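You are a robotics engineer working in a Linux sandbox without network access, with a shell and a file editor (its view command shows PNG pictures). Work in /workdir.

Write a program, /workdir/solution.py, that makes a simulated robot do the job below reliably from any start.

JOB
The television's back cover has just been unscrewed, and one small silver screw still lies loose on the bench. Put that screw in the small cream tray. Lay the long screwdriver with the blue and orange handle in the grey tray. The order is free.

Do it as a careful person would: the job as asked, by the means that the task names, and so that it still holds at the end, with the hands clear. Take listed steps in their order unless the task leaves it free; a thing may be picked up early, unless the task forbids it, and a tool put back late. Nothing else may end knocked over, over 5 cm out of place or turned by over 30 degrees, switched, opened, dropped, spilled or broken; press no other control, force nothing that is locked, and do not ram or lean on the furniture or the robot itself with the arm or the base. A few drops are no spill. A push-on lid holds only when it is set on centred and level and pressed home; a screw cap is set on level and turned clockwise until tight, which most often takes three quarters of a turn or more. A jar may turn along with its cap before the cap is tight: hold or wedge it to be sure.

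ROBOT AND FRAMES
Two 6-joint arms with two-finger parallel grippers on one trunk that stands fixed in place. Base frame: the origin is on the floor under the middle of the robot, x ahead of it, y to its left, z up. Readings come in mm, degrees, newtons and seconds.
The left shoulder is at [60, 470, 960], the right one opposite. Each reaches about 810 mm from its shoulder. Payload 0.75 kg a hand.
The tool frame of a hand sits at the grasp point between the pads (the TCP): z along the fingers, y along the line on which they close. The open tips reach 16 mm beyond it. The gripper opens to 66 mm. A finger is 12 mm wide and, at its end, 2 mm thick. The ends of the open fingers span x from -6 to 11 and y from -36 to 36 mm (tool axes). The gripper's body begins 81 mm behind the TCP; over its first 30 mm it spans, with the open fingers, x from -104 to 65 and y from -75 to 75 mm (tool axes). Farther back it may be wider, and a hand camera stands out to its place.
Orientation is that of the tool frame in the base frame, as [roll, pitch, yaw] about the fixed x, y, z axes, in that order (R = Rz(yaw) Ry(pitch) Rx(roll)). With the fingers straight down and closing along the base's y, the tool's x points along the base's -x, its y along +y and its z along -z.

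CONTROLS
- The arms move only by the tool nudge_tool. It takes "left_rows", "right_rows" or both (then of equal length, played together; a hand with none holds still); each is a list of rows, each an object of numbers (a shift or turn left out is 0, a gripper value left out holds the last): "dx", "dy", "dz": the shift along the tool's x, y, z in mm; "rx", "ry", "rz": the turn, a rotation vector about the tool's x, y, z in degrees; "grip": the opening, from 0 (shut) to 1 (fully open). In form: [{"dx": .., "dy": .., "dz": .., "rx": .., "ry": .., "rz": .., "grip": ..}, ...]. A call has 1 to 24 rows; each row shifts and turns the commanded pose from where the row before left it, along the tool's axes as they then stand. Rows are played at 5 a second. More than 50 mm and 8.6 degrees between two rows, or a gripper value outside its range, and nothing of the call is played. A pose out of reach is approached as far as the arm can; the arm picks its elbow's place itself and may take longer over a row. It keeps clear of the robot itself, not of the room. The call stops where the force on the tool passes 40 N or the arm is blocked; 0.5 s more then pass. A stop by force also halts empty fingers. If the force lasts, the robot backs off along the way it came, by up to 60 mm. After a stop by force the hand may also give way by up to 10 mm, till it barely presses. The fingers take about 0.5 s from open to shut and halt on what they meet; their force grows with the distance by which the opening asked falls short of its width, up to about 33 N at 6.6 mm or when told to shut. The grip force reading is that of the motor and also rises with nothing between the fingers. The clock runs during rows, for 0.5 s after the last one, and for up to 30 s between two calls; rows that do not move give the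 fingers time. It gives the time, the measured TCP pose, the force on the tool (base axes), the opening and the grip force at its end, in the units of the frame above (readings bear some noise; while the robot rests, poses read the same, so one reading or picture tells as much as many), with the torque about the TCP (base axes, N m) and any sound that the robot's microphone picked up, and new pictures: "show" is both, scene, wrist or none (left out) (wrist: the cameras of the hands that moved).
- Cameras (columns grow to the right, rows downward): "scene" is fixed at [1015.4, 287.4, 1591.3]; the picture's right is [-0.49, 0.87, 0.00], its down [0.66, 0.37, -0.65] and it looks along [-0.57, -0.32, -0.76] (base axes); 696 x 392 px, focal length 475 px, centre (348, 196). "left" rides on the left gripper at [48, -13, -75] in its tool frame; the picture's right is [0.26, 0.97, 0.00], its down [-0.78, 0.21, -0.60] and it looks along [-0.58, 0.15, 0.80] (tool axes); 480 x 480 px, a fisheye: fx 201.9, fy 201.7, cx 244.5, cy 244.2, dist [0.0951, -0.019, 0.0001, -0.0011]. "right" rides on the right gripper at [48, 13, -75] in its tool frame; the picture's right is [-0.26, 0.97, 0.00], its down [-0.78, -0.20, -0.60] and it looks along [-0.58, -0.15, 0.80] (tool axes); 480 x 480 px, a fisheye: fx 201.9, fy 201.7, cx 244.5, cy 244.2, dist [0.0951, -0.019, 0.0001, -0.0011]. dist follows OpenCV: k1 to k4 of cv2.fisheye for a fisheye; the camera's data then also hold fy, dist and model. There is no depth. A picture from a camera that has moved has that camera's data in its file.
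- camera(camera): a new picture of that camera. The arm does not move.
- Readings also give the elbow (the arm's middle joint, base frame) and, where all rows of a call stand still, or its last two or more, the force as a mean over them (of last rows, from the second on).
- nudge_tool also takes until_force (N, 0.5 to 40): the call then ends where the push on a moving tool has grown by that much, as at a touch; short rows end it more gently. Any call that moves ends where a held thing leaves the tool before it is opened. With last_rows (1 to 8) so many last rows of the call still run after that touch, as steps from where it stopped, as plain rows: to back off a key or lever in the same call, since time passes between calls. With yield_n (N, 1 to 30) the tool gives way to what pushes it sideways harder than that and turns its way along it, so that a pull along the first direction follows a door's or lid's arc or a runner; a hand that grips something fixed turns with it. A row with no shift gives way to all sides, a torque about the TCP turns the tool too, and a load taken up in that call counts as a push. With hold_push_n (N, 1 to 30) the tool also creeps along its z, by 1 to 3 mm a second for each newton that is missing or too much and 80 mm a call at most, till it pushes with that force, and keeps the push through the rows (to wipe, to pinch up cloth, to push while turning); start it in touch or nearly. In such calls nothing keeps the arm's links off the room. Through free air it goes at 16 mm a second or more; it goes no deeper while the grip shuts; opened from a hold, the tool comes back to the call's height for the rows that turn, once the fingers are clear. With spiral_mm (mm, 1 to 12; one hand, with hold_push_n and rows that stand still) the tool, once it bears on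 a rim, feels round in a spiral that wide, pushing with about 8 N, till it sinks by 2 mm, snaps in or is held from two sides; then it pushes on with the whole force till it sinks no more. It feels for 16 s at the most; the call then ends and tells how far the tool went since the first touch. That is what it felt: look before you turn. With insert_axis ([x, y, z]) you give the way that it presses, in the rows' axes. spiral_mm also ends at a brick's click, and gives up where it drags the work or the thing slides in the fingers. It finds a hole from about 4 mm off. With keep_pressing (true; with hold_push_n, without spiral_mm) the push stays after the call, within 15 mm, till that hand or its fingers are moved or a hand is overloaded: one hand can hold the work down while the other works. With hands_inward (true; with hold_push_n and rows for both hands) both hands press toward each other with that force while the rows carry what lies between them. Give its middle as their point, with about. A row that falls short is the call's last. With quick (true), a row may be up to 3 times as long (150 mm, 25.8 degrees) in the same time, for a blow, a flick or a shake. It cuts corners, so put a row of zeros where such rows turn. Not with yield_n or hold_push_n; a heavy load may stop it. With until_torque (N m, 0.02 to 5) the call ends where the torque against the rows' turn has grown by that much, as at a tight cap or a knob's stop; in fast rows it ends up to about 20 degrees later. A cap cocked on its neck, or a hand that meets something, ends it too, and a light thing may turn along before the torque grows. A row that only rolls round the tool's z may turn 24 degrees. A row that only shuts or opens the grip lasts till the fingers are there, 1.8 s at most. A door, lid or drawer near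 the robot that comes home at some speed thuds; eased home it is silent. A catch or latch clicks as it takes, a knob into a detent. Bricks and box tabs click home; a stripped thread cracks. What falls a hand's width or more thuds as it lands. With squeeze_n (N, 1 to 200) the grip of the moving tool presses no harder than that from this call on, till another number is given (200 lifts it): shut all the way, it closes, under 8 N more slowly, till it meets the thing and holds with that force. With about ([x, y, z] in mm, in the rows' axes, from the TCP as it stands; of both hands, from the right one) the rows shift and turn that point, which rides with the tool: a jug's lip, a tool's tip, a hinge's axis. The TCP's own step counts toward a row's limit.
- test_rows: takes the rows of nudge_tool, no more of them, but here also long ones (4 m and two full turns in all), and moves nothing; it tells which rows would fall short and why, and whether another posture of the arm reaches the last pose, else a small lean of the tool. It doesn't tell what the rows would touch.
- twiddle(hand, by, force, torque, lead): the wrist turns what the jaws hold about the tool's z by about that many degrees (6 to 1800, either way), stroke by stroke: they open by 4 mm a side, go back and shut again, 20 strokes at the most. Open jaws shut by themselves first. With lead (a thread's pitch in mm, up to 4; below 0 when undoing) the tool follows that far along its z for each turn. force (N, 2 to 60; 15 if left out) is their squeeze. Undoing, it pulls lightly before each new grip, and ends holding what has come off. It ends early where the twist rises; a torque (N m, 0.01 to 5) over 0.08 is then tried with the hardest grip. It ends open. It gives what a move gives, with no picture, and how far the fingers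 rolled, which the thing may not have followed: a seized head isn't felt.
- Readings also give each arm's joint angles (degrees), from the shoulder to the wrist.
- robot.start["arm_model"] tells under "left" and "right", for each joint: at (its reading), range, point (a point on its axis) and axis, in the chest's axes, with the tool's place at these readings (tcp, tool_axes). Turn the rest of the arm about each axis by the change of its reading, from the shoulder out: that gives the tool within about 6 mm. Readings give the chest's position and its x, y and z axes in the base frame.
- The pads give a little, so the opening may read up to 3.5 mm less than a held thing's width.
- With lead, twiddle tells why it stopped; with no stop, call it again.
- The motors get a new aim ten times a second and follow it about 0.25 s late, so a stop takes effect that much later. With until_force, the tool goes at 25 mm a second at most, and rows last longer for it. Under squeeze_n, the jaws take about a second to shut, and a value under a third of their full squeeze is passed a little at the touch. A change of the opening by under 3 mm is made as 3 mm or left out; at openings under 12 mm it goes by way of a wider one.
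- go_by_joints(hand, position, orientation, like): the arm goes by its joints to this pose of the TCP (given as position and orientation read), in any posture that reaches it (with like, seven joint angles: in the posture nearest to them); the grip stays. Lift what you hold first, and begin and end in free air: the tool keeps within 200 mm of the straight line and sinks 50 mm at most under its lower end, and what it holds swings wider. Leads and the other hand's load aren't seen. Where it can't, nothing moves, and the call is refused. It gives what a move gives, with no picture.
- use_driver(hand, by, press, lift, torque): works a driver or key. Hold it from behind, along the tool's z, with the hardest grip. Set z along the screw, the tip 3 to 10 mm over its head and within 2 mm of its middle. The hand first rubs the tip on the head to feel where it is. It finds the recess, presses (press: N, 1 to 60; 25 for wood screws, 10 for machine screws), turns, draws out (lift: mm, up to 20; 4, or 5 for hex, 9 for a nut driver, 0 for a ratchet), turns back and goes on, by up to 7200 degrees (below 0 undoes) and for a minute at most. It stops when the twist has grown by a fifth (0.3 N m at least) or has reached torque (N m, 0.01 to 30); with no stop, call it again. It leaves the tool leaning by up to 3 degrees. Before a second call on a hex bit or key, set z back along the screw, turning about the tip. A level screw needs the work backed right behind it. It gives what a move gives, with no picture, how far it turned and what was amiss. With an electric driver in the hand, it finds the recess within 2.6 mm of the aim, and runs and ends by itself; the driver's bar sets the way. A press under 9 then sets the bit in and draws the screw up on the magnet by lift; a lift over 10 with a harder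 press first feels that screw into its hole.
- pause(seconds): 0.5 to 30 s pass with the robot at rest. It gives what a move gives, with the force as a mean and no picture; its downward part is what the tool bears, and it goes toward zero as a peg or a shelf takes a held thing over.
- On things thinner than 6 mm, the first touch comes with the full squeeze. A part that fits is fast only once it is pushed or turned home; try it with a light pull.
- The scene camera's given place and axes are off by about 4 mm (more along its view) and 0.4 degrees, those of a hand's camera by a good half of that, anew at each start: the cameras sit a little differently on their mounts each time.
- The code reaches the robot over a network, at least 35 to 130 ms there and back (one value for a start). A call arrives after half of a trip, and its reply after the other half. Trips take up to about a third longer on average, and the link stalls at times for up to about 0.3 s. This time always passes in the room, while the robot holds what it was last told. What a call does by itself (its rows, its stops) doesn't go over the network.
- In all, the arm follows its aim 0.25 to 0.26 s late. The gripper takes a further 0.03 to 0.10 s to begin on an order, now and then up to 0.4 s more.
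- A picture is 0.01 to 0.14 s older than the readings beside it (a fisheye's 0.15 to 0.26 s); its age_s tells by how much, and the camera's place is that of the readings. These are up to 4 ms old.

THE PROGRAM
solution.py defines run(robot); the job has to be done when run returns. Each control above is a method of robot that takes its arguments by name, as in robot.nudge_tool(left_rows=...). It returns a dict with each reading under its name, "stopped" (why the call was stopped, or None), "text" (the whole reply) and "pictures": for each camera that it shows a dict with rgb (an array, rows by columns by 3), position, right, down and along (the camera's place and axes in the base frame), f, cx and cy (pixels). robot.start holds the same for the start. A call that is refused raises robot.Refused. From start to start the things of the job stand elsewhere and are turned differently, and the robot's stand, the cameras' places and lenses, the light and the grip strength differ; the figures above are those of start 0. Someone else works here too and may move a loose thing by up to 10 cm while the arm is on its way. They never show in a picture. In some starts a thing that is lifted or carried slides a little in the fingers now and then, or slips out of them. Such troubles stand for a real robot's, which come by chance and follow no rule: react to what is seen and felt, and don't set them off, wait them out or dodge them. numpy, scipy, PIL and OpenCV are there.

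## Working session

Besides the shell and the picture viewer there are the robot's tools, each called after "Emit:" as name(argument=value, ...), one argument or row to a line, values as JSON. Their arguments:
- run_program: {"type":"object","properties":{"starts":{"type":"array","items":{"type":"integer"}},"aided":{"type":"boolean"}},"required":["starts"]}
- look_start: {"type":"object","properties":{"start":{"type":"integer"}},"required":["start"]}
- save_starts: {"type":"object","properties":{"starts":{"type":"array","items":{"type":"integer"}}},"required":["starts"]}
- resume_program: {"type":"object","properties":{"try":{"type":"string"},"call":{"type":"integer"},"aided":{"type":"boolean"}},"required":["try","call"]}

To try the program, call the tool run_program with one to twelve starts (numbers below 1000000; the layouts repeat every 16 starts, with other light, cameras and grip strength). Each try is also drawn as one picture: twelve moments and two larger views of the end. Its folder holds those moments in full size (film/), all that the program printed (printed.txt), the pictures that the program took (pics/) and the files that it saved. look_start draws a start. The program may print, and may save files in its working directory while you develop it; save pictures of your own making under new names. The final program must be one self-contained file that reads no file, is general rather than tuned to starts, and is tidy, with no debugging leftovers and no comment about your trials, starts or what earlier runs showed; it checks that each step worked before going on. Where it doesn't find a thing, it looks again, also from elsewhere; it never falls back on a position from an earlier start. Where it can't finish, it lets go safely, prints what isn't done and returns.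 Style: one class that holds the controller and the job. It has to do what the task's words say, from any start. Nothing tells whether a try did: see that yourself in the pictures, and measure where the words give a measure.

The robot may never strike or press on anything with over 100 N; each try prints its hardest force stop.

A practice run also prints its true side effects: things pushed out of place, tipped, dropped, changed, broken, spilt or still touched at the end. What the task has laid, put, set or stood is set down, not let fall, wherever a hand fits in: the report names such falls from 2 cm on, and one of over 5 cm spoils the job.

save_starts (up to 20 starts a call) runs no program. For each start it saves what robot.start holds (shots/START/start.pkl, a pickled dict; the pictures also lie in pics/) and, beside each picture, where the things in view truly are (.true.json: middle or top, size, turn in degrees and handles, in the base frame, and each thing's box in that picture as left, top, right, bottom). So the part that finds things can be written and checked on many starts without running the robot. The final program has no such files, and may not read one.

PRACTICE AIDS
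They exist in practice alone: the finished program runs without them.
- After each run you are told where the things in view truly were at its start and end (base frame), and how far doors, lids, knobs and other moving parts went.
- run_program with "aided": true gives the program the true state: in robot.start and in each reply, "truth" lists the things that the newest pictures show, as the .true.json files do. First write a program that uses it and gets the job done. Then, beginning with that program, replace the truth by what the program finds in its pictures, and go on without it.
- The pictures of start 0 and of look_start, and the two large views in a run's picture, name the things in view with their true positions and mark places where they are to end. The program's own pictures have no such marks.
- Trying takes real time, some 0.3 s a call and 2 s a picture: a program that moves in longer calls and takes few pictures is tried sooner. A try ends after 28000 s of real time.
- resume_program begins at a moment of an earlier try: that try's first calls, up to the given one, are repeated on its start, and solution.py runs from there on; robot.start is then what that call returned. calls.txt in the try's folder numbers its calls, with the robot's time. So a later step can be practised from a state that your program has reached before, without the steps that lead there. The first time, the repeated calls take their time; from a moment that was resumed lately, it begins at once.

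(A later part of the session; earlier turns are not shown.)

Emit:
run_program(
  starts=[208,209,210,211,212,213,214,215],
)

```text
start 208: the program ran to its end; ended at 160 s after 128 calls; force stops 0; side effects: none; picture: runs/024_start208/film.png
truly, at the start (base frame, mm): cover screw middle [557.0, 363.0, 723.0], turned -129.0 degrees; screw tray top [355.0, 268.0, 722.0], turned 85.0 degrees; cross-head screwdriver middle [512.0, -89.0, 733.0], turned 114.0 degrees; screw tray middle [355.0, 268.0, 729.0], turned 85.0 degrees; scrap tray middle [570.0, -430.0, 745.0], turned -90.0 degrees
truly, at the end (base frame, mm): cover screw middle [348.0, 265.0, 726.0], turned -88.0 degrees; screw tray top [355.0, 268.0, 722.0], turned 85.0 degrees; cross-head screwdriver middle [553.0, -428.0, 736.0], turned 120.0 degrees; scrap tray top [570.0, -430.0, 722.0], turned -90.0 degrees; screw tray middle [355.0, 268.0, 729.0], turned 85.0 degrees; scrap tray middle [570.0, -430.0, 745.0], turned -90.0 degrees; blue mains tester middle [615.0, 474.0, 727.0], turned -87.0 degrees
truly, parts that move: yellow notebook cover turns from 0 (shut) to 180 (open) degrees: -0 at the start, -0 to -0 on the way, -0 at the end; blue notebook cover turns from 0 (shut) to 180 (open) degrees: -0 at the start, -0 to -0 on the way, -0 at the end; timer start key slides from 0 (shut) to 2 (open) mm: -0 at the start, -0 to -0 on the way, -0 at the end; multimeter dial turns from 0 (shut) to 340 (open) degrees: 0 at the start, 0 to 0 on the way, 0 at the end
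Done: the screw is in the cream tray.
Done: the screwdriver is in the grey tray.

start 209: the program ran to its end; ended at 235 s after 187 calls; force stops 0; side effects: none; picture: runs/024_start209/film.png
truly, at the start (base frame, mm): cover screw middle [407.0, 413.0, 723.0], turned -129.0 degrees; screw tray top [230.0, 354.0, 722.0], turned 55.0 degrees; cross-head screwdriver middle [362.0, -39.0, 733.0], turned 114.0 degrees; scrap tray top [420.0, -380.0, 722.0], turned -90.0 degrees; television back cover middle [641.0, 103.0, 933.0], turned -59.0 degrees; screw tray middle [230.0, 354.0, 729.0], turned 55.0 degrees; tube television middle [641.0, 103.0, 878.0], turned -59.0 degrees; blue mains tester middle [465.0, 524.0, 727.0], turned -87.0 degrees; scrap tray middle [420.0, -380.0, 745.0], turned -90.0 degrees
truly, at the end (base frame, mm): cover screw middle [218.0, 355.0, 726.0], turned -83.0 degrees; screw tray top [230.0, 354.0, 722.0], turned 55.0 degrees; cross-head screwdriver middle [408.0, -379.0, 736.0], turned 119.0 degrees; scrap tray top [420.0, -380.0, 722.0], turned -90.0 degrees; scrap tray middle [420.0, -380.0, 745.0], turned -90.0 degrees; screw tray middle [230.0, 354.0, 729.0], turned 55.0 degrees; blue mains tester middle [465.0, 524.0, 727.0], turned -87.0 degrees; power supply board middle [592.0, -470.0, 727.0], turned -169.0 degrees; red battery middle [635.0, -281.0, 725.0], turned 73.0 degrees; dark green circuit board middle [572.0, -521.0, 722.0], turned 147.0 degrees; yellow notebook cover middle [589.0, 568.0, 728.0], turned to -0.0 degrees (shut 0.0, open 180.0); yellow notebook middle [589.0, 567.0, 725.0], turned -80.0 degrees; paper tape roll middle [674.0, -337.0, 726.0], turned -70.0 degrees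; black multimeter middle [485.0, -608.0, 735.0], turned -142.0 degrees; black lead plug middle [443.0, -643.0, 751.0], turned -142.0 degrees; black test lead middle [439.0, -619.0, 727.0]
truly, parts that move: yellow notebook cover turns from 0 (shut) to 180 (open) degrees: -0 at the start, -0 to -0 on the way, -0 at the end; blue notebook cover turns from 0 (shut) to 180 (open) degrees: -0 at the start, -0 to -0 on the way, -0 at the end; timer start key slides from 0 (shut) to 2 (open) mm: -0 at the start, -0 to -0 on the way, -0 at the end; timer second key slides from 0 (shut) to 2 (open) mm: -0 at the start, -0 to -0 on the way, -0 at the end; timer minute key slides from 0 (shut) to 2 (open) mm: -0 at the start, -0 to -0 on the way, -0 at the end; multimeter dial turns from 0 (shut) to 340 (open) degrees: 0 at the start, 0 to 0 on the way, 0 at the end
Done: the screw is in the cream tray.
Setback: the held thing slipped out
Setback: the held thing slipped out
Done: the screwdriver is in the grey tray.

start 210: the program ran to its end; ended at 138 s after 112 calls; force stops 0; side effects: none; picture: runs/024_start210/film.png
truly, at the start (base frame, mm): screw tray top [281.0, 382.0, 722.0], turned 30.0 degrees; cross-head screwdriver middle [412.0, 11.0, 733.0], turned 114.0 degrees; scrap tray top [470.0, -330.0, 722.0], turned -90.0 degrees; screw tray middle [281.0, 382.0, 729.0], turned 30.0 degrees; television back cover middle [691.0, 153.0, 933.0], turned -59.0 degrees; blue mains tester middle [515.0, 574.0, 727.0], turned -87.0 degrees; tube television middle [691.0, 153.0, 878.0], turned -59.0 degrees; yellow notebook cover middle [639.0, 618.0, 728.0], turned to -0.0 degrees (shut 0.0, open 180.0); yellow notebook middle [639.0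, 617.0, 725.0], turned -80.0 degrees; scrap tray middle [470.0, -330.0, 745.0], turned -90.0 degrees
truly, at the end (base frame, mm): cover screw middle [282.0, 379.0, 726.0], turned -66.0 degrees; screw tray top [281.0, 382.0, 722.0], turned 30.0 degrees; cross-head screwdriver middle [458.0, -330.0, 736.0], turned 119.0 degrees; scrap tray top [470.0, -330.0, 722.0], turned -90.0 degrees; screw tray middle [281.0, 382.0, 729.0], turned 30.0 degrees; scrap tray middle [470.0, -330.0, 745.0], turned -90.0 degrees; blue mains tester middle [515.0, 574.0, 727.0], turned -87.0 degrees; multimeter dial middle [531.0, -563.0, 753.0], turned to 0.0 degrees (shut 0.0, open 340.0); black test lead middle [489.0, -569.0, 727.0]; black multimeter middle [535.0, -558.0, 735.0], turned -142.0 degrees; power supply board middle [642.0, -420.0, 727.0], turned -169.0 degrees; dark green circuit board middle [622.0, -471.0, 722.0], turned 147.0 degrees; red test lead middle [462.0, -603.0, 722.0]; red battery middle [685.0, -231.0, 725.0], turned 73.0 degrees; red test probe middle [687.0, -520.0, 735.0], turned -8.0 degrees; radio circuit board middle [659.0, -534.0, 728.0], turned -115.0 degrees
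truly, parts that move: yellow notebook cover turns from 0 (shut) to 180 (open) degrees: -0 at the start, -0 to -0 on the way, -0 at the end; blue notebook cover turns from 0 (shut) to 180 (open) degrees: -0 at the start, -0 to -0 on the way, -0 at the end; timer start key slides from 0 (shut) to 2 (open) mm: -0 at the start, -0 to -0 on the way, -0 at the end; timer second key slides from 0 (shut) to 2 (open) mm: -0 at the start, -0 to -0 on the way, -0 at the end; timer minute key slides from 0 (shut) to 2 (open) mm: -0 at the start, -0 to -0 on the way, -0 at the end; multimeter dial turns from 0 (shut) to 340 (open) degrees: 0 at the start, 0 to 0 on the way, 0 at the end
Done: the screw is in the cream tray.
Done: the screwdriver is in the grey tray.

start 211: the program ran to its end; ended at 145 s after 129 calls; force stops 0; side effects: none; picture: runs/024_start211/film.png
truly, at the start (base frame, mm): cover screw middle [457.0, 463.0, 723.0], turned -129.0 degrees; screw tray top [291.0, 434.0, 722.0], turned 13.0 degrees; cross-head screwdriver middle [412.0, 11.0, 733.0], turned 114.0 degrees; scrap tray top [470.0, -330.0, 722.0], turned -90.0 degrees; screw tray middle [291.0, 434.0, 729.0], turned 13.0 degrees; television back cover middle [691.0, 153.0, 933.0], turned -59.0 degrees; tube television middle [691.0, 153.0, 878.0], turned -59.0 degrees; blue mains tester middle [515.0, 574.0, 727.0], turned -87.0 degrees; scrap tray middle [470.0, -330.0, 745.0], turned -90.0 degrees
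truly, at the end (base frame, mm): cover screw middle [277.0, 433.0, 726.0], turned -82.0 degrees; screw tray top [291.0, 434.0, 722.0], turned 13.0 degrees; cross-head screwdriver middle [457.0, -332.0, 736.0], turned 119.0 degrees; scrap tray top [470.0, -330.0, 722.0], turned -90.0 degrees; screw tray middle [291.0, 434.0, 729.0], turned 13.0 degrees; scrap tray middle [470.0, -330.0, 745.0], turned -90.0 degrees; blue mains tester middle [515.0, 574.0, 727.0], turned -87.0 degrees; multimeter dial middle [531.0, -563.0, 753.0], turned to 0.0 degrees (shut 0.0, open 340.0); black lead plug middle [493.0, -593.0, 751.0], turned -142.0 degrees; black test lead middle [489.0, -569.0, 727.0]; black multimeter middle [535.0, -558.0, 735.0], turned -142.0 degrees; power supply board middle [642.0, -420.0, 727.0], turned -169.0 degrees; dark green circuit board middle [622.0, -471.0, 722.0], turned 147.0 degrees; red test lead middle [462.0, -603.0, 722.0]; red battery middle [685.0, -231.0, 725.0], turned 73.0 degrees; red test probe middle [687.0, -520.0, 735.0], turned -8.0 degrees
truly, parts that move: yellow notebook cover turns from 0 (shut) to 180 (open) degrees: -0 at the start, -0 to -0 on the way, -0 at the end; blue notebook cover turns from 0 (shut) to 180 (open) degrees: -0 at the start, -0 to -0 on the way, -0 at the end; timer start key slides from 0 (shut) to 2 (open) mm: -0 at the start, -0 to -0 on the way, -0 at the end; timer second key slides from 0 (shut) to 2 (open) mm: -0 at the start, -0 to -0 on the way, -0 at the end; timer minute key slides from 0 (shut) to 2 (open) mm: -0 at the start, -0 to -0 on the way, -0 at the end; multimeter dial turns from 0 (shut) to 340 (open) degrees: 0 at the start, 0 to 0 on the way, 0 at the end
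Done: the screw is in the cream tray.
Done: the screwdriver is in the grey tray.

start 212: the program ran to its end; ended at 141 s after 116 calls; force stops 0; side effects: none; picture: runs/024_start212/film.png
truly, at the start (base frame, mm): cover screw middle [457.0, 463.0, 723.0], turned -129.0 degrees; screw tray top [269.0, 436.0, 722.0], turned -133.0 degrees; cross-head screwdriver middle [412.0, 11.0, 733.0], turned 114.0 degrees; scrap tray top [470.0, -330.0, 722.0], turned -90.0 degrees; screw tray middle [269.0, 436.0, 729.0], turned -133.0 degrees; scrap tray middle [470.0, -330.0, 745.0], turned -90.0 degrees; television back cover middle [691.0, 153.0, 933.0], turned -59.0 degrees; blue mains tester middle [515.0, 574.0, 727.0], turned -87.0 degrees; tube television middle [691.0, 153.0, 878.0], turned -59.0 degrees
truly, at the end (base frame, mm): cover screw middle [263.0, 433.0, 726.0], turned 42.0 degrees; screw tray top [269.0, 436.0, 722.0], turned -133.0 degrees; cross-head screwdriver middle [457.0, -329.0, 736.0], turned 118.0 degrees; scrap tray top [470.0, -330.0, 722.0], turned -90.0 degrees; screw tray middle [269.0, 436.0, 729.0], turned -133.0 degrees; scrap tray middle [470.0, -330.0, 745.0], turned -90.0 degrees; blue mains tester middle [515.0, 574.0, 727.0], turned -87.0 degrees; multimeter dial middle [531.0, -563.0, 753.0], turned to 0.0 degrees (shut 0.0, open 340.0); black lead plug middle [493.0, -593.0, 751.0], turned -142.0 degrees; black test lead middle [489.0, -569.0, 727.0]; black multimeter middle [535.0, -558.0, 735.0], turned -142.0 degrees; power supply board middle [642.0, -420.0, 727.0], turned -169.0 degrees; red lead plug middle [505.0, -608.0, 750.0], turned -142.0 degrees; dark green circuit board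 middle [622.0, -471.0, 722.0], turned 147.0 degrees; red test lead middle [462.0, -603.0, 722.0]; red battery middle [685.0, -231.0, 725.0], turned 73.0 degrees
truly, parts that move: yellow notebook cover turns from 0 (shut) to 180 (open) degrees: -0 at the start, -0 to -0 on the way, -0 at the end; blue notebook cover turns from 0 (shut) to 180 (open) degrees: -0 at the start, -0 to -0 on the way, -0 at the end; timer minute key slides from 0 (shut) to 2 (open) mm: -0 at the start, -0 to -0 on the way, -0 at the end; timer start key slides from 0 (shut) to 2 (open) mm: -0 at the start, -0 to -0 on the way, -0 at the end; multimeter dial turns from 0 (shut) to 340 (open) degrees: 0 at the start, 0 to 0 on the way, 0 at the end
Done: the screw is in the cream tray.
Done: the screwdriver is in the grey tray.

start 213: the program ran to its end; ended at 139 s after 112 calls; force stops 0; side effects: none; picture: runs/024_start213/film.png
truly, at the start (base frame, mm): cover screw middle [457.0, 413.0, 723.0], turned -129.0 degrees; screw tray top [279.0, 428.0, 722.0], turned 92.0 degrees; cross-head screwdriver middle [412.0, -39.0, 733.0], turned 114.0 degrees; television back cover middle [691.0, 103.0, 933.0], turned -59.0 degrees; screw tray middle [279.0, 428.0, 729.0], turned 92.0 degrees; tube television middle [691.0, 103.0, 878.0], turned -59.0 degrees; scrap tray middle [470.0, -380.0, 745.0], turned -90.0 degrees; blue mains tester middle [515.0, 524.0, 727.0], turned -87.0 degrees
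truly, at the end (base frame, mm): cover screw middle [273.0, 428.0, 726.0], turned -86.0 degrees; screw tray top [279.0, 428.0, 722.0], turned 92.0 degrees; cross-head screwdriver middle [460.0, -378.0, 736.0], turned 119.0 degrees; scrap tray top [470.0, -380.0, 722.0], turned -90.0 degrees; screw tray middle [279.0, 428.0, 729.0], turned 92.0 degrees; scrap tray middle [470.0, -380.0, 745.0], turned -90.0 degrees; blue mains tester middle [515.0, 524.0, 727.0], turned -87.0 degrees; power supply board middle [642.0, -470.0, 727.0], turned -169.0 degrees; red battery middle [685.0, -281.0, 725.0], turned 73.0 degrees; black multimeter middle [535.0, -608.0, 735.0], turned -142.0 degrees; black test lead middle [489.0, -619.0, 727.0]; dark green circuit board middle [622.0, -521.0, 722.0], turned 147.0 degrees; yellow notebook cover middle [639.0, 568.0, 728.0], turned to -0.0 degrees (shut 0.0, open 180.0); yellow notebook middle [639.0, 567.0, 725.0], turned -80.0 degrees; paper tape roll middle [724.0, -337.0, 726.0], turned -70.0 degrees; red test lead middle [462.0, -653.0, 722.0]
truly, parts that move: yellow notebook cover turns from 0 (shut) to 180 (open) degrees: -0 at the start, -0 to -0 on the way, -0 at the end; blue notebook cover turns from 0 (shut) to 180 (open) degrees: -0 at the start, -0 to -0 on the way, -0 at the end; timer start key slides from 0 (shut) to 2 (open) mm: -0 at the start, -0 to -0 on the way, -0 at the end; timer second key slides from 0 (shut) to 2 (open) mm: -0 at the start, -0 to -0 on the way, -0 at the end; timer minute key slides from 0 (shut) to 2 (open) mm: -0 at the start, -0 to -0 on the way, -0 at the end; multimeter dial turns from 0 (shut) to 340 (open) degrees: 0 at the start, 0 to 0 on the way, 0 at the end
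Done: the screw is in the cream tray.
Done: the screwdriver is in the grey tray.

start 214: the program ran to its end; ended at 143 s after 121 calls; force stops 0; side effects: none; picture: runs/024_start214/film.png
truly, at the start (base frame, mm): screw tray top [308.0, 492.0, 722.0], turned -91.0 degrees; cross-head screwdriver middle [412.0, -39.0, 733.0], turned 114.0 degrees; scrap tray top [470.0, -380.0, 722.0], turned -90.0 degrees; screw tray middle [308.0, 492.0, 729.0], turned -91.0 degrees; blue mains tester middle [515.0, 524.0, 727.0], turned -87.0 degrees; television back cover middle [691.0, 103.0, 933.0], turned -59.0 degrees; yellow notebook cover middle [639.0, 568.0, 728.0], turned to -0.0 degrees (shut 0.0, open 180.0); yellow notebook middle [639.0, 567.0, 725.0], turned -80.0 degrees; tube television middle [691.0, 103.0, 878.0], turned -59.0 degrees
truly, at the end (base frame, mm): cover screw middle [294.0, 489.0, 726.0], turned -80.0 degrees; screw tray top [308.0, 492.0, 722.0], turned -91.0 degrees; cross-head screwdriver middle [456.0, -379.0, 736.0], turned 119.0 degrees; scrap tray top [470.0, -380.0, 722.0], turned -90.0 degrees; screw tray middle [308.0, 492.0, 729.0], turned -91.0 degrees; scrap tray middle [470.0, -380.0, 745.0], turned -90.0 degrees; blue mains tester middle [515.0, 524.0, 727.0], turned -87.0 degrees; power supply board middle [642.0, -470.0, 727.0], turned -169.0 degrees; multimeter dial middle [531.0, -613.0, 753.0], turned to 0.0 degrees (shut 0.0, open 340.0); red battery middle [685.0, -281.0, 725.0], turned 73.0 degrees; black multimeter middle [535.0, -608.0, 735.0], turned -142.0 degrees; black test lead middle [489.0, -619.0, 727.0]; dark green circuit board middle [623.0, -521.0, 722.0], turned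 147.0 degrees; yellow notebook cover middle [639.0, 568.0, 728.0], turned to -0.0 degrees (shut 0.0, open 180.0); yellow notebook middle [639.0, 567.0, 725.0], turned -80.0 degrees; paper tape roll middle [724.0, -337.0, 726.0], turned -70.0 degrees
truly, parts that move: yellow notebook cover turns from 0 (shut) to 180 (open) degrees: -0 at the start, -0 to -0 on the way, -0 at the end; blue notebook cover turns from 0 (shut) to 180 (open) degrees: -0 at the start, -0 to -0 on the way, -0 at the end; timer start key slides from 0 (shut) to 2 (open) mm: -0 at the start, -0 to -0 on the way, -0 at the end; timer second key slides from 0 (shut) to 2 (open) mm: -0 at the start, -0 to -0 on the way, -0 at the end; timer minute key slides from 0 (shut) to 2 (open) mm: -0 at the start, -0 to -0 on the way, -0 at the end; multimeter dial turns from 0 (shut) to 340 (open) degrees: 0 at the start, 0 to 0 on the way, 0 at the end
Done: the screw is in the cream tray.
Done: the screwdriver is in the grey tray.

start 215: the program ran to its end; ended at 134 s after 105 calls; force stops 0; side effects: none; picture: runs/024_start215/film.png
truly, at the start (base frame, mm): cover screw middle [357.0, 363.0, 723.0], turned -129.0 degrees; screw tray top [245.0, 444.0, 722.0], turned 171.0 degrees; cross-head screwdriver middle [312.0, -89.0, 733.0], turned 114.0 degrees; scrap tray top [370.0, -430.0, 722.0], turned -90.0 degrees; television back cover middle [591.0, 53.0, 933.0], turned -59.0 degrees; tube television middle [591.0, 53.0, 878.0], turned -59.0 degrees; screw tray middle [245.0, 444.0, 729.0], turned 171.0 degrees; blue mains tester middle [415.0, 474.0, 727.0], turned -87.0 degrees; scrap tray middle [370.0, -430.0, 745.0], turned -90.0 degrees
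truly, at the end (base frame, mm): cover screw middle [225.0, 446.0, 726.0], turned -96.0 degrees; screw tray top [245.0, 444.0, 722.0], turned 171.0 degrees; cross-head screwdriver middle [361.0, -428.0, 736.0], turned 120.0 degrees; scrap tray top [370.0, -430.0, 722.0], turned -90.0 degrees; blue mains tester middle [415.0, 474.0, 727.0], turned -87.0 degrees; screw tray middle [245.0, 444.0, 729.0], turned 171.0 degrees; scrap tray middle [370.0, -430.0, 745.0], turned -90.0 degrees; yellow notebook cover middle [539.0, 518.0, 728.0], turned to -0.0 degrees (shut 0.0, open 180.0); red battery middle [585.0, -331.0, 725.0], turned 73.0 degrees; yellow notebook middle [539.0, 517.0, 725.0], turned -80.0 degrees; paper tape roll middle [624.0, -387.0, 726.0], turned -70.0 degrees; power supply board middle [542.0, -520.0, 727.0], turned -169.0 degrees; blue notebook cover middle [506.0, 636.0, 725.0], turned to -0.0 degrees (shut 0.0, open 180.0); insulating tape roll middle [663.0, -334.0, 729.0], turned -90.0 degrees; dark green circuit board middle [523.0, -571.0, 722.0], turned 147.0 degrees; multimeter dial middle [431.0, -663.0, 753.0], turned to 0.0 degrees (shut 0.0, open 340.0)
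truly, parts that move: yellow notebook cover turns from 0 (shut) to 180 (open) degrees: -0 at the start, -0 to -0 on the way, -0 at the end; blue notebook cover turns from 0 (shut) to 180 (open) degrees: -0 at the start, -0 to -0 on the way, -0 at the end; timer start key slides from 0 (shut) to 2 (open) mm: -0 at the start, -0 to -0 on the way, -0 at the end; timer second key slides from 0 (shut) to 2 (open) mm: -0 at the start, -0 to -0 on the way, -0 at the end; timer minute key slides from 0 (shut) to 2 (open) mm: -0 at the start, -0 to -0 on the way, -0 at the end; multimeter dial turns from 0 (shut) to 340 (open) degrees: 0 at the start, 0 to 0 on the way, 0 at the end
Done: the screw is in the cream tray.
Done: the screwdriver is in the grey tray.
```

Emit:
run_program(
  starts=[216,217,218,219,220,221,222,223],
)

```text
start 216: the program ran to its end; ended at 138 s after 110 calls; force stops 0; side effects: none; picture: runs/025_start216/film.png
truly, at the start (base frame, mm): cover screw middle [457.0, 413.0, 723.0], turned -129.0 degrees; screw tray top [282.0, 328.0, 722.0], turned 46.0 degrees; cross-head screwdriver middle [412.0, -39.0, 733.0], turned 114.0 degrees; scrap tray top [470.0, -380.0, 722.0], turned -90.0 degrees; screw tray middle [282.0, 328.0, 729.0], turned 46.0 degrees; television back cover middle [691.0, 103.0, 933.0], turned -59.0 degrees; scrap tray middle [470.0, -380.0, 745.0], turned -90.0 degrees; tube television middle [691.0, 103.0, 878.0], turned -59.0 degrees
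truly, at the end (base frame, mm): cover screw middle [268.0, 325.0, 726.0], turned 48.0 degrees; screw tray top [282.0, 328.0, 722.0], turned 46.0 degrees; cross-head screwdriver middle [461.0, -379.0, 736.0], turned 119.0 degrees; scrap tray top [470.0, -380.0, 722.0], turned -90.0 degrees; screw tray middle [282.0, 328.0, 729.0], turned 46.0 degrees; scrap tray middle [470.0, -380.0, 745.0], turned -90.0 degrees; blue mains tester middle [515.0, 524.0, 727.0], turned -87.0 degrees; power supply board middle [642.0, -470.0, 727.0], turned -169.0 degrees; red battery middle [685.0, -281.0, 725.0], turned 73.0 degrees; black test lead middle [489.0, -619.0, 727.0]; black multimeter middle [535.0, -608.0, 735.0], turned -142.0 degrees; dark green circuit board middle [623.0, -521.0, 722.0], turned 147.0 degrees; yellow notebook cover middle [639.0, 568.0, 728.0], turned to -0.0 degrees (shut 0.0, open 180.0); yellow notebook middle [639.0, 567.0, 725.0], turned -80.0 degrees; paper tape roll middle [724.0, -337.0, 726.0], turned -70.0 degrees; red test lead middle [462.0, -653.0, 722.0]
truly, parts that move: yellow notebook cover turns from 0 (shut) to 180 (open) degrees: -0 at the start, -0 to -0 on the way, -0 at the end; blue notebook cover turns from 0 (shut) to 180 (open) degrees: -0 at the start, -0 to -0 on the way, -0 at the end; timer start key slides from 0 (shut) to 2 (open) mm: -0 at the start, -0 to -0 on the way, -0 at the end; timer second key slides from 0 (shut) to 2 (open) mm: -0 at the start, -0 to -0 on the way, -0 at the end; timer minute key slides from 0 (shut) to 2 (open) mm: -0 at the start, -0 to -0 on the way, -0 at the end; multimeter dial turns from 0 (shut) to 340 (open) degrees: 0 at the start, 0 to 0 on the way, 0 at the end
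Done: the screw is in the cream tray.
Done: the screwdriver is in the grey tray.

start 217: the program ran to its end; ended at 170 s after 126 calls; force stops 0; side effects: none; picture: runs/025_start217/film.png
truly, at the start (base frame, mm): cover screw middle [457.0, 363.0, 723.0], turned -129.0 degrees; screw tray top [280.0, 285.0, 722.0], turned 44.0 degrees; cross-head screwdriver middle [412.0, -89.0, 733.0], turned 114.0 degrees; scrap tray top [470.0, -430.0, 722.0], turned -90.0 degrees; screw tray middle [280.0, 285.0, 729.0], turned 44.0 degrees; scrap tray middle [470.0, -430.0, 745.0], turned -90.0 degrees; television back cover middle [691.0, 53.0, 933.0], turned -59.0 degrees; tube television middle [691.0, 53.0, 878.0], turned -59.0 degrees; red battery middle [685.0, -331.0, 725.0], turned 73.0 degrees
truly, at the end (base frame, mm): cover screw middle [274.0, 294.0, 726.0], turned -76.0 degrees; screw tray top [280.0, 285.0, 722.0], turned 44.0 degrees; cross-head screwdriver middle [460.0, -432.0, 736.0], turned 119.0 degrees; scrap tray top [470.0, -430.0, 722.0], turned -90.0 degrees; screw tray middle [280.0, 285.0, 729.0], turned 44.0 degrees; scrap tray middle [470.0, -430.0, 745.0], turned -90.0 degrees; blue mains tester middle [515.0, 474.0, 727.0], turned -87.0 degrees; red battery middle [685.0, -331.0, 725.0], turned 73.0 degrees; yellow notebook cover middle [639.0, 518.0, 728.0], turned to -0.0 degrees (shut 0.0, open 180.0); yellow notebook middle [639.0, 517.0, 725.0], turned -80.0 degrees; power supply board middle [642.0, -520.0, 727.0], turned -169.0 degrees; paper tape roll middle [724.0, -387.0, 726.0], turned -70.0 degrees; blue notebook cover middle [606.0, 636.0, 725.0], turned to -0.0 degrees (shut 0.0, open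 180.0); multimeter dial middle [531.0, -663.0, 753.0], turned to 0.0 degrees (shut 0.0, open 340.0); dark green circuit board middle [622.0, -571.0, 722.0], turned 147.0 degrees; black multimeter middle [535.0, -658.0, 735.0], turned -142.0 degrees
truly, parts that move: yellow notebook cover turns from 0 (shut) to 180 (open) degrees: -0 at the start, -0 to -0 on the way, -0 at the end; blue notebook cover turns from 0 (shut) to 180 (open) degrees: -0 at the start, -0 to -0 on the way, -0 at the end; timer minute key slides from 0 (shut) to 2 (open) mm: -0 at the start, -0 to -0 on the way, -0 at the end; timer start key slides from 0 (shut) to 2 (open) mm: -0 at the start, -0 to -0 on the way, -0 at the end; timer second key slides from 0 (shut) to 2 (open) mm: -0 at the start, -0 to -0 on the way, -0 at the end; multimeter dial turns from 0 (shut) to 340 (open) degrees: 0 at the start, 0 to 0 on the way, 0 at the end
Done: the screw is in the cream tray.
Done: the screwdriver is in the grey tray.

start 218: the program ran to its end; ended at 159 s after 132 calls; force stops 0; side effects: none; picture: runs/025_start218/film.png
truly, at the start (base frame, mm): screw tray top [232.0, 376.0, 722.0], turned -92.0 degrees; cross-head screwdriver middle [362.0, 11.0, 733.0], turned 114.0 degrees; scrap tray top [420.0, -330.0, 722.0], turned -90.0 degrees; television back cover middle [641.0, 153.0, 933.0], turned -59.0 degrees; screw tray middle [232.0, 376.0, 729.0], turned -92.0 degrees; tube television middle [641.0, 153.0, 878.0], turned -59.0 degrees; scrap tray middle [420.0, -330.0, 745.0], turned -90.0 degrees; red battery middle [635.0, -231.0, 725.0], turned 73.0 degrees; blue mains tester middle [465.0, 574.0, 727.0], turned -87.0 degrees
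truly, at the end (base frame, mm): cover screw middle [227.0, 377.0, 726.0], turned -76.0 degrees; screw tray top [232.0, 376.0, 722.0], turned -92.0 degrees; cross-head screwdriver middle [408.0, -329.0, 736.0], turned 120.0 degrees; scrap tray top [420.0, -330.0, 722.0], turned -90.0 degrees; scrap tray middle [420.0, -330.0, 745.0], turned -90.0 degrees; screw tray middle [232.0, 376.0, 729.0], turned -92.0 degrees; blue mains tester middle [465.0, 574.0, 727.0], turned -87.0 degrees; power supply board middle [592.0, -420.0, 727.0], turned -169.0 degrees; multimeter dial middle [481.0, -563.0, 753.0], turned to 0.0 degrees (shut 0.0, open 340.0); black multimeter middle [485.0, -558.0, 735.0], turned -142.0 degrees; dark green circuit board middle [572.0, -471.0, 722.0], turned 147.0 degrees; black lead plug middle [443.0, -593.0, 751.0], turned -142.0 degrees; black test lead middle [439.0, -569.0, 727.0]; red lead plug middle [455.0, -608.0, 750.0], turned -142.0 degrees; red battery middle [635.0, -231.0, 725.0], turned 73.0 degrees; red test lead middle [412.0, -603.0, 722.0]
truly, parts that move: yellow notebook cover turns from 0 (shut) to 180 (open) degrees: -0 at the start, -0 to -0 on the way, -0 at the end; blue notebook cover turns from 0 (shut) to 180 (open) degrees: -0 at the start, -0 to -0 on the way, -0 at the end; timer start key slides from 0 (shut) to 2 (open) mm: -0 at the start, -0 to -0 on the way, -0 at the end; timer second key slides from 0 (shut) to 2 (open) mm: -0 at the start, -0 to -0 on the way, -0 at the end; timer minute key slides from 0 (shut) to 2 (open) mm: -0 at the start, -0 to -0 on the way, -0 at the end; multimeter dial turns from 0 (shut) to 340 (open) degrees: 0 at the start, 0 to 0 on the way, 0 at the end
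Done: the screw is in the cream tray.
Setback: the held thing slipped out
Done: the screwdriver is in the grey tray.

start 219: the program ran to its end; ended at 234 s after 195 calls; force stops 0; side effects: none; picture: runs/025_start219/film.png
truly, at the start (base frame, mm): cover screw middle [407.0, 413.0, 723.0], turned -129.0 degrees; screw tray top [257.0, 358.0, 722.0], turned -83.0 degrees; cross-head screwdriver middle [362.0, -39.0, 733.0], turned 114.0 degrees; scrap tray top [420.0, -380.0, 722.0], turned -90.0 degrees; television back cover middle [641.0, 103.0, 933.0], turned -59.0 degrees; screw tray middle [257.0, 358.0, 729.0], turned -83.0 degrees; blue mains tester middle [465.0, 524.0, 727.0], turned -87.0 degrees; yellow notebook cover middle [589.0, 568.0, 728.0], turned to -0.0 degrees (shut 0.0, open 180.0); yellow notebook middle [589.0, 567.0, 725.0], turned -80.0 degrees; tube television middle [641.0, 103.0, 878.0], turned -59.0 degrees; scrap tray middle [420.0, -380.0, 745.0], turned -90.0 degrees
truly, at the end (base frame, mm): cover screw middle [246.0, 357.0, 726.0], turned -84.0 degrees; screw tray top [257.0, 358.0, 722.0], turned -83.0 degrees; cross-head screwdriver middle [408.0, -379.0, 736.0], turned 121.0 degrees; scrap tray top [420.0, -380.0, 722.0], turned -90.0 degrees; scrap tray middle [420.0, -380.0, 745.0], turned -90.0 degrees; screw tray middle [257.0, 358.0, 729.0], turned -83.0 degrees; blue mains tester middle [465.0, 524.0, 727.0], turned -87.0 degrees; power supply board middle [592.0, -470.0, 727.0], turned -169.0 degrees; red battery middle [635.0, -281.0, 725.0], turned 73.0 degrees; dark green circuit board middle [573.0, -521.0, 722.0], turned 147.0 degrees; multimeter dial middle [481.0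, -613.0, 753.0], turned to 0.0 degrees (shut 0.0, open 340.0); yellow notebook cover middle [589.0, 568.0, 728.0], turned to -0.0 degrees (shut 0.0, open 180.0); yellow notebook middle [589.0, 567.0, 725.0], turned -80.0 degrees; black multimeter middle [485.0, -608.0, 735.0], turned -142.0 degrees; paper tape roll middle [674.0, -337.0, 726.0], turned -70.0 degrees; black test lead middle [439.0, -619.0, 727.0]
truly, parts that move: yellow notebook cover turns from 0 (shut) to 180 (open) degrees: -0 at the start, -0 to -0 on the way, -0 at the end; blue notebook cover turns from 0 (shut) to 180 (open) degrees: -0 at the start, -0 to -0 on the way, -0 at the end; timer second key slides from 0 (shut) to 2 (open) mm: -0 at the start, -0 to -0 on the way, -0 at the end; timer start key slides from 0 (shut) to 2 (open) mm: -0 at the start, -0 to -0 on the way, -0 at the end; timer minute key slides from 0 (shut) to 2 (open) mm: -0 at the start, -0 to -0 on the way, -0 at the end; multimeter dial turns from 0 (shut) to 340 (open) degrees: 0 at the start, 0 to 0 on the way, 0 at the end
Done: the screw is in the cream tray.
Setback: the held thing slipped out
Setback: the held thing slipped out
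Setback: the held thing slipped out
Done: the screwdriver is in the grey tray.

start 220: the program ran to its end; ended at 130 s after 109 calls; force stops 0; side effects: none; picture: runs/025_start220/film.png
truly, at the start (base frame, mm): screw tray top [271.0, 388.0, 722.0], turned 133.0 degrees; cross-head screwdriver middle [412.0, 11.0, 733.0], turned 114.0 degrees; scrap tray top [470.0, -330.0, 722.0], turned -90.0 degrees; screw tray middle [271.0, 388.0, 729.0], turned 133.0 degrees; television back cover middle [691.0, 153.0, 933.0], turned -59.0 degrees
truly, at the end (base frame, mm): cover screw middle [262.0, 390.0, 726.0], turned -52.0 degrees; screw tray top [271.0, 388.0, 722.0], turned 133.0 degrees; cross-head screwdriver middle [458.0, -330.0, 736.0], turned 119.0 degrees; scrap tray top [470.0, -330.0, 722.0], turned -90.0 degrees; screw tray middle [271.0, 388.0, 729.0], turned 133.0 degrees; scrap tray middle [470.0, -330.0, 745.0], turned -90.0 degrees; blue mains tester middle [515.0, 574.0, 727.0], turned -87.0 degrees; multimeter dial middle [531.0, -563.0, 753.0], turned to 0.0 degrees (shut 0.0, open 340.0); black lead plug middle [493.0, -593.0, 751.0], turned -142.0 degrees; black test lead middle [489.0, -569.0, 727.0]; black multimeter middle [535.0, -558.0, 735.0], turned -142.0 degrees; power supply board middle [642.0, -420.0, 727.0], turned -169.0 degrees; dark green circuit board middle [622.0, -471.0, 722.0], turned 147.0 degrees; red test lead middle [462.0, -603.0, 722.0]; red battery middle [685.0, -231.0, 725.0], turned 73.0 degrees; red test probe middle [687.0, -520.0, 735.0], turned -8.0 degrees
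truly, parts that move: yellow notebook cover turns from 0 (shut) to 180 (open) degrees: -0 at the start, -0 to -0 on the way, -0 at the end; blue notebook cover turns from 0 (shut) to 180 (open) degrees: -0 at the start, -0 to -0 on the way, -0 at the end; timer start key slides from 0 (shut) to 2 (open) mm: -0 at the start, -0 to -0 on the way, -0 at the end; timer second key slides from 0 (shut) to 2 (open) mm: -0 at the start, -0 to -0 on the way, -0 at the end; timer minute key slides from 0 (shut) to 2 (open) mm: -0 at the start, -0 to -0 on the way, -0 at the end; multimeter dial turns from 0 (shut) to 340 (open) degrees: 0 at the start, 0 to 0 on the way, 0 at the end
Done: the screw is in the cream tray.
Done: the screwdriver is in the grey tray.

start 221: the program ran to its end; ended at 142 s after 115 calls; force stops 0; side effects: none; picture: runs/025_start221/film.png
truly, at the start (base frame, mm): screw tray top [272.0, 445.0, 722.0], turned -30.0 degrees; cross-head screwdriver middle [412.0, 11.0, 733.0], turned 114.0 degrees; scrap tray top [470.0, -330.0, 722.0], turned -90.0 degrees; screw tray middle [272.0, 445.0, 729.0], turned -30.0 degrees; television back cover middle [691.0, 153.0, 933.0], turned -59.0 degrees; scrap tray middle [470.0, -330.0, 745.0], turned -90.0 degrees; blue mains tester middle [515.0, 574.0, 727.0], turned -87.0 degrees
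truly, at the end (base frame, mm): cover screw middle [266.0, 438.0, 726.0], turned -63.0 degrees; screw tray top [272.0, 445.0, 722.0], turned -30.0 degrees; cross-head screwdriver middle [455.0, -330.0, 736.0], turned 121.0 degrees; scrap tray top [470.0, -330.0, 722.0], turned -90.0 degrees; screw tray middle [272.0, 445.0, 729.0], turned -30.0 degrees; scrap tray middle [470.0, -330.0, 745.0], turned -90.0 degrees; blue mains tester middle [515.0, 574.0, 727.0], turned -87.0 degrees; multimeter dial middle [531.0, -563.0, 753.0], turned to 0.0 degrees (shut 0.0, open 340.0); black lead plug middle [493.0, -593.0, 751.0], turned -142.0 degrees; black test lead middle [489.0, -569.0, 727.0]; black multimeter middle [535.0, -558.0, 735.0], turned -142.0 degrees; power supply board middle [642.0, -420.0, 727.0], turned -169.0 degrees; dark green circuit board middle [622.0, -471.0, 722.0], turned 147.0 degrees; red test lead middle [462.0, -603.0, 722.0]; red battery middle [685.0, -231.0, 725.0], turned 73.0 degrees; red test probe middle [687.0, -520.0, 735.0], turned -8.0 degrees
truly, parts that move: yellow notebook cover turns from 0 (shut) to 180 (open) degrees: -0 at the start, -0 to -0 on the way, -0 at the end; blue notebook cover turns from 0 (shut) to 180 (open) degrees: -0 at the start, -0 to -0 on the way, -0 at the end; timer start key slides from 0 (shut) to 2 (open) mm: -0 at the start, -0 to -0 on the way, -0 at the end; timer second key slides from 0 (shut) to 2 (open) mm: -0 at the start, -0 to -0 on the way, -0 at the end; timer minute key slides from 0 (shut) to 2 (open) mm: -0 at the start, -0 to -0 on the way, -0 at the end; multimeter dial turns from 0 (shut) to 340 (open) degrees: 0 at the start, 0 to 0 on the way, 0 at the end
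Done: the screw is in the cream tray.
Done: the screwdriver is in the grey tray.

start 222: the program ran to its end; ended at 148 s after 126 calls; force stops 0; side effects: none; picture: runs/025_start222/film.png
truly, at the start (base frame, mm): cover screw middle [457.0, 463.0, 723.0], turned -129.0 degrees; screw tray top [275.0, 437.0, 722.0], turned 40.0 degrees; cross-head screwdriver middle [412.0, 11.0, 733.0], turned 114.0 degrees; scrap tray top [470.0, -330.0, 722.0], turned -90.0 degrees; screw tray middle [275.0, 437.0, 729.0], turned 40.0 degrees; television back cover middle [691.0, 153.0, 933.0], turned -59.0 degrees; scrap tray middle [470.0, -330.0, 745.0], turned -90.0 degrees; tube television middle [691.0, 153.0, 878.0], turned -59.0 degrees
truly, at the end (base frame, mm): cover screw middle [266.0, 441.0, 726.0], turned -78.0 degrees; screw tray top [275.0, 437.0, 722.0], turned 40.0 degrees; cross-head screwdriver middle [460.0, -328.0, 736.0], turned 119.0 degrees; scrap tray top [470.0, -330.0, 722.0], turned -90.0 degrees; screw tray middle [275.0, 437.0, 729.0], turned 40.0 degrees; scrap tray middle [470.0, -330.0, 745.0], turned -90.0 degrees; blue mains tester middle [515.0, 574.0, 727.0], turned -87.0 degrees; multimeter dial middle [531.0, -563.0, 753.0], turned to 0.0 degrees (shut 0.0, open 340.0); black test lead middle [489.0, -569.0, 727.0]; black multimeter middle [535.0, -558.0, 735.0], turned -142.0 degrees; power supply board middle [642.0, -420.0, 727.0], turned -169.0 degrees; dark green circuit board middle [622.0, -471.0, 722.0], turned 147.0 degrees; red test lead middle [462.0, -603.0, 722.0]; red battery middle [685.0, -231.0, 725.0], turned 73.0 degrees; red test probe middle [687.0, -520.0, 735.0], turned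 -8.0 degrees; paper tape roll middle [724.0, -287.0, 726.0], turned -70.0 degrees
truly, parts that move: yellow notebook cover turns from 0 (shut) to 180 (open) degrees: -0 at the start, -0 to -0 on the way, -0 at the end; blue notebook cover turns from 0 (shut) to 180 (open) degrees: -0 at the start, -0 to -0 on the way, -0 at the end; timer start key slides from 0 (shut) to 2 (open) mm: -0 at the start, -0 to -0 on the way, -0 at the end; timer second key slides from 0 (shut) to 2 (open) mm: -0 at the start, -0 to -0 on the way, -0 at the end; timer minute key slides from 0 (shut) to 2 (open) mm: -0 at the start, -0 to -0 on the way, -0 at the end; multimeter dial turns from 0 (shut) to 340 (open) degrees: 0 at the start, 0 to 0 on the way, 0 at the end
Done: the screw is in the cream tray.
Done: the screwdriver is in the grey tray.

start 223: the program ran to its end; ended at 164 s after 133 calls; force stops 0; side effects: none; picture: runs/025_start223/film.png
truly, at the start (base frame, mm): screw tray top [260.0, 469.0, 722.0], turned -107.0 degrees; cross-head screwdriver middle [412.0, 11.0, 733.0], turned 114.0 degrees; scrap tray top [470.0, -330.0, 722.0], turned -90.0 degrees; screw tray middle [260.0, 469.0, 729.0], turned -107.0 degrees; scrap tray middle [470.0, -330.0, 745.0], turned -90.0 degrees; television back cover middle [691.0, 153.0, 933.0], turned -59.0 degrees; blue mains tester middle [515.0, 574.0, 727.0], turned -87.0 degrees; tube television middle [691.0, 153.0, 878.0], turned -59.0 degrees
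truly, at the end (base frame, mm): cover screw middle [252.0, 463.0, 726.0], turned -68.0 degrees; screw tray top [260.0, 469.0, 722.0], turned -107.0 degrees; cross-head screwdriver middle [458.0, -329.0, 736.0], turned 121.0 degrees; scrap tray top [470.0, -330.0, 722.0], turned -90.0 degrees; screw tray middle [260.0, 469.0, 729.0], turned -107.0 degrees; scrap tray middle [470.0, -330.0, 745.0], turned -90.0 degrees; blue mains tester middle [515.0, 574.0, 727.0], turned -87.0 degrees; multimeter dial middle [531.0, -563.0, 753.0], turned to 0.0 degrees (shut 0.0, open 340.0); black lead plug middle [493.0, -593.0, 751.0], turned -142.0 degrees; black test lead middle [489.0, -569.0, 727.0]; black multimeter middle [535.0, -558.0, 735.0], turned -142.0 degrees; power supply board middle [642.0, -420.0, 727.0], turned -169.0 degrees; dark green circuit board middle [622.0, -471.0, 722.0], turned 147.0 degrees; red test lead middle [462.0, -603.0, 722.0]; red battery middle [685.0, -231.0, 725.0], turned 73.0 degrees; red test probe middle [687.0, -520.0, 735.0], turned -8.0 degrees
truly, parts that move: yellow notebook cover turns from 0 (shut) to 180 (open) degrees: -0 at the start, -0 to -0 on the way, -0 at the end; blue notebook cover turns from 0 (shut) to 180 (open) degrees: -0 at the start, -0 to -0 on the way, -0 at the end; timer start key slides from 0 (shut) to 2 (open) mm: -0 at the start, -0 to -0 on the way, -0 at the end; timer second key slides from 0 (shut) to 2 (open) mm: -0 at the start, -0 to -0 on the way, -0 at the end; timer minute key slides from 0 (shut) to 2 (open) mm: -0 at the start, -0 to -0 on the way, -0 at the end; multimeter dial turns from 0 (shut) to 340 (open) degrees: 0 at the start, 0 to 0 on the way, 0 at the end
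Done: the screw is in the cream tray.
Setback: the held thing slipped out
Done: the screwdriver is in the grey tray.
```

View /workdir/runs/024_start209/film.png

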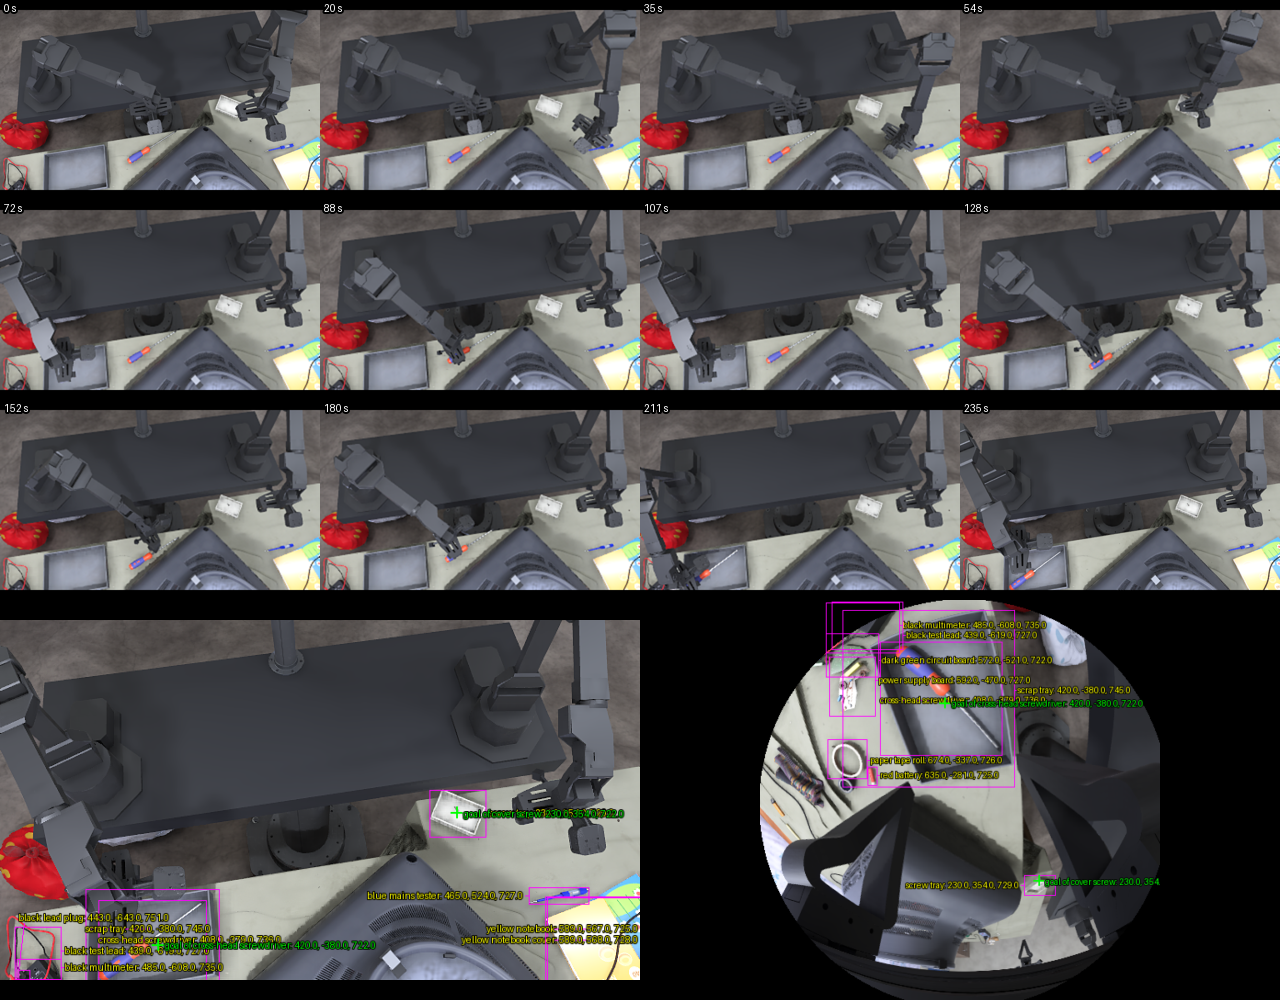

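```bash
cd /workdir/runs && ls 025_start219 && ls 025_start219/pics | wc -l && head -c 1500 025_start219/calls.txt; echo; grep -n -i -E "left the|slip|stopped|thud|sound" 025_start219/calls.txt | head -20; cat 025_start219/printed.txt | head
```

```text
calls.txt
film
film.png
pics
printed.txt
solution.py
64
1 1.6 s nudge_tool
2 2.7 s nudge_tool
3 3.5 s nudge_tool
4 6.8 s nudge_tool
5 8.1 s nudge_tool
6 8.9 s nudge_tool
7 10.4 s nudge_tool
8 11.6 s nudge_tool
9 13.1 s nudge_tool
10 13.9 s nudge_tool
11 14.2 s test_rows
12 16.5 s nudge_tool
13 17.9 s nudge_tool
14 18.7 s nudge_tool
15 18.8 s test_rows
16 20.0 s nudge_tool
17 21.7 s nudge_tool
18 23.1 s nudge_tool
19 23.9 s nudge_tool
20 24.4 s test_rows
21 26.5 s nudge_tool
22 27.7 s nudge_tool
23 28.6 s nudge_tool
24 29.6 s nudge_tool
25 30.6 s nudge_tool
26 31.5 s nudge_tool
27 32.3 s nudge_tool
28 33.1 s nudge_tool
29 33.8 s nudge_tool
30 34.8 s nudge_tool
31 35.6 s nudge_tool
32 36.3 s nudge_tool
33 37.1 s nudge_tool
34 38.6 s nudge_tool
35 40.2 s nudge_tool
36 43.1 s nudge_tool
37 43.9 s nudge_tool
38 44.1 s test_rows
39 45.5 s nudge_tool
40 46.8 s nudge_tool
41 48.0 s nudge_tool
42 49.0 s nudge_tool
43 49.9 s nudge_tool
44 50.9 s nudge_tool
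45 51.7 s nudge_tool
46 52.5 s nudge_tool
47 53.2 s nudge_tool
48 54.0 s nudge_tool
49 56.0 s nudge_tool
50 58.0 s nudge_tool
51 59.0 s nudge_tool
52 60.0 s nudge_tool
53 60.7 s nudge_tool
54 63.0 s nudge_tool
55 64.2 s nudge_tool
56 65.8 s nudge_tool
57 69.1 s nudge_tool
58 70.3 s nudge_tool
59 71.0 s nudge_tool
60 73.1 s nudge_tool
61 74.5 s nudge_tool
62 75.3 s nudge_tool
63 76.3 s nudge_tool
64 77.1 s nudge_tool
65 79.5 s nudge_tool
66 80.3 s nudge_tool
67 80.4 s test_rows
68 81.6 s nudge_tool
69 83.1 s nudge_tool
70 84.5 s nudge_tool
71 85.2 s nudge_tool
72 86.7 s nudge_tool
73 87.6 
Done: the screw is in the cream tray.
Setback: the held thing slipped out
Setback: the held thing slipped out
Setback: the held thing slipped out
Done: the screwdriver is in the grey tray.
```

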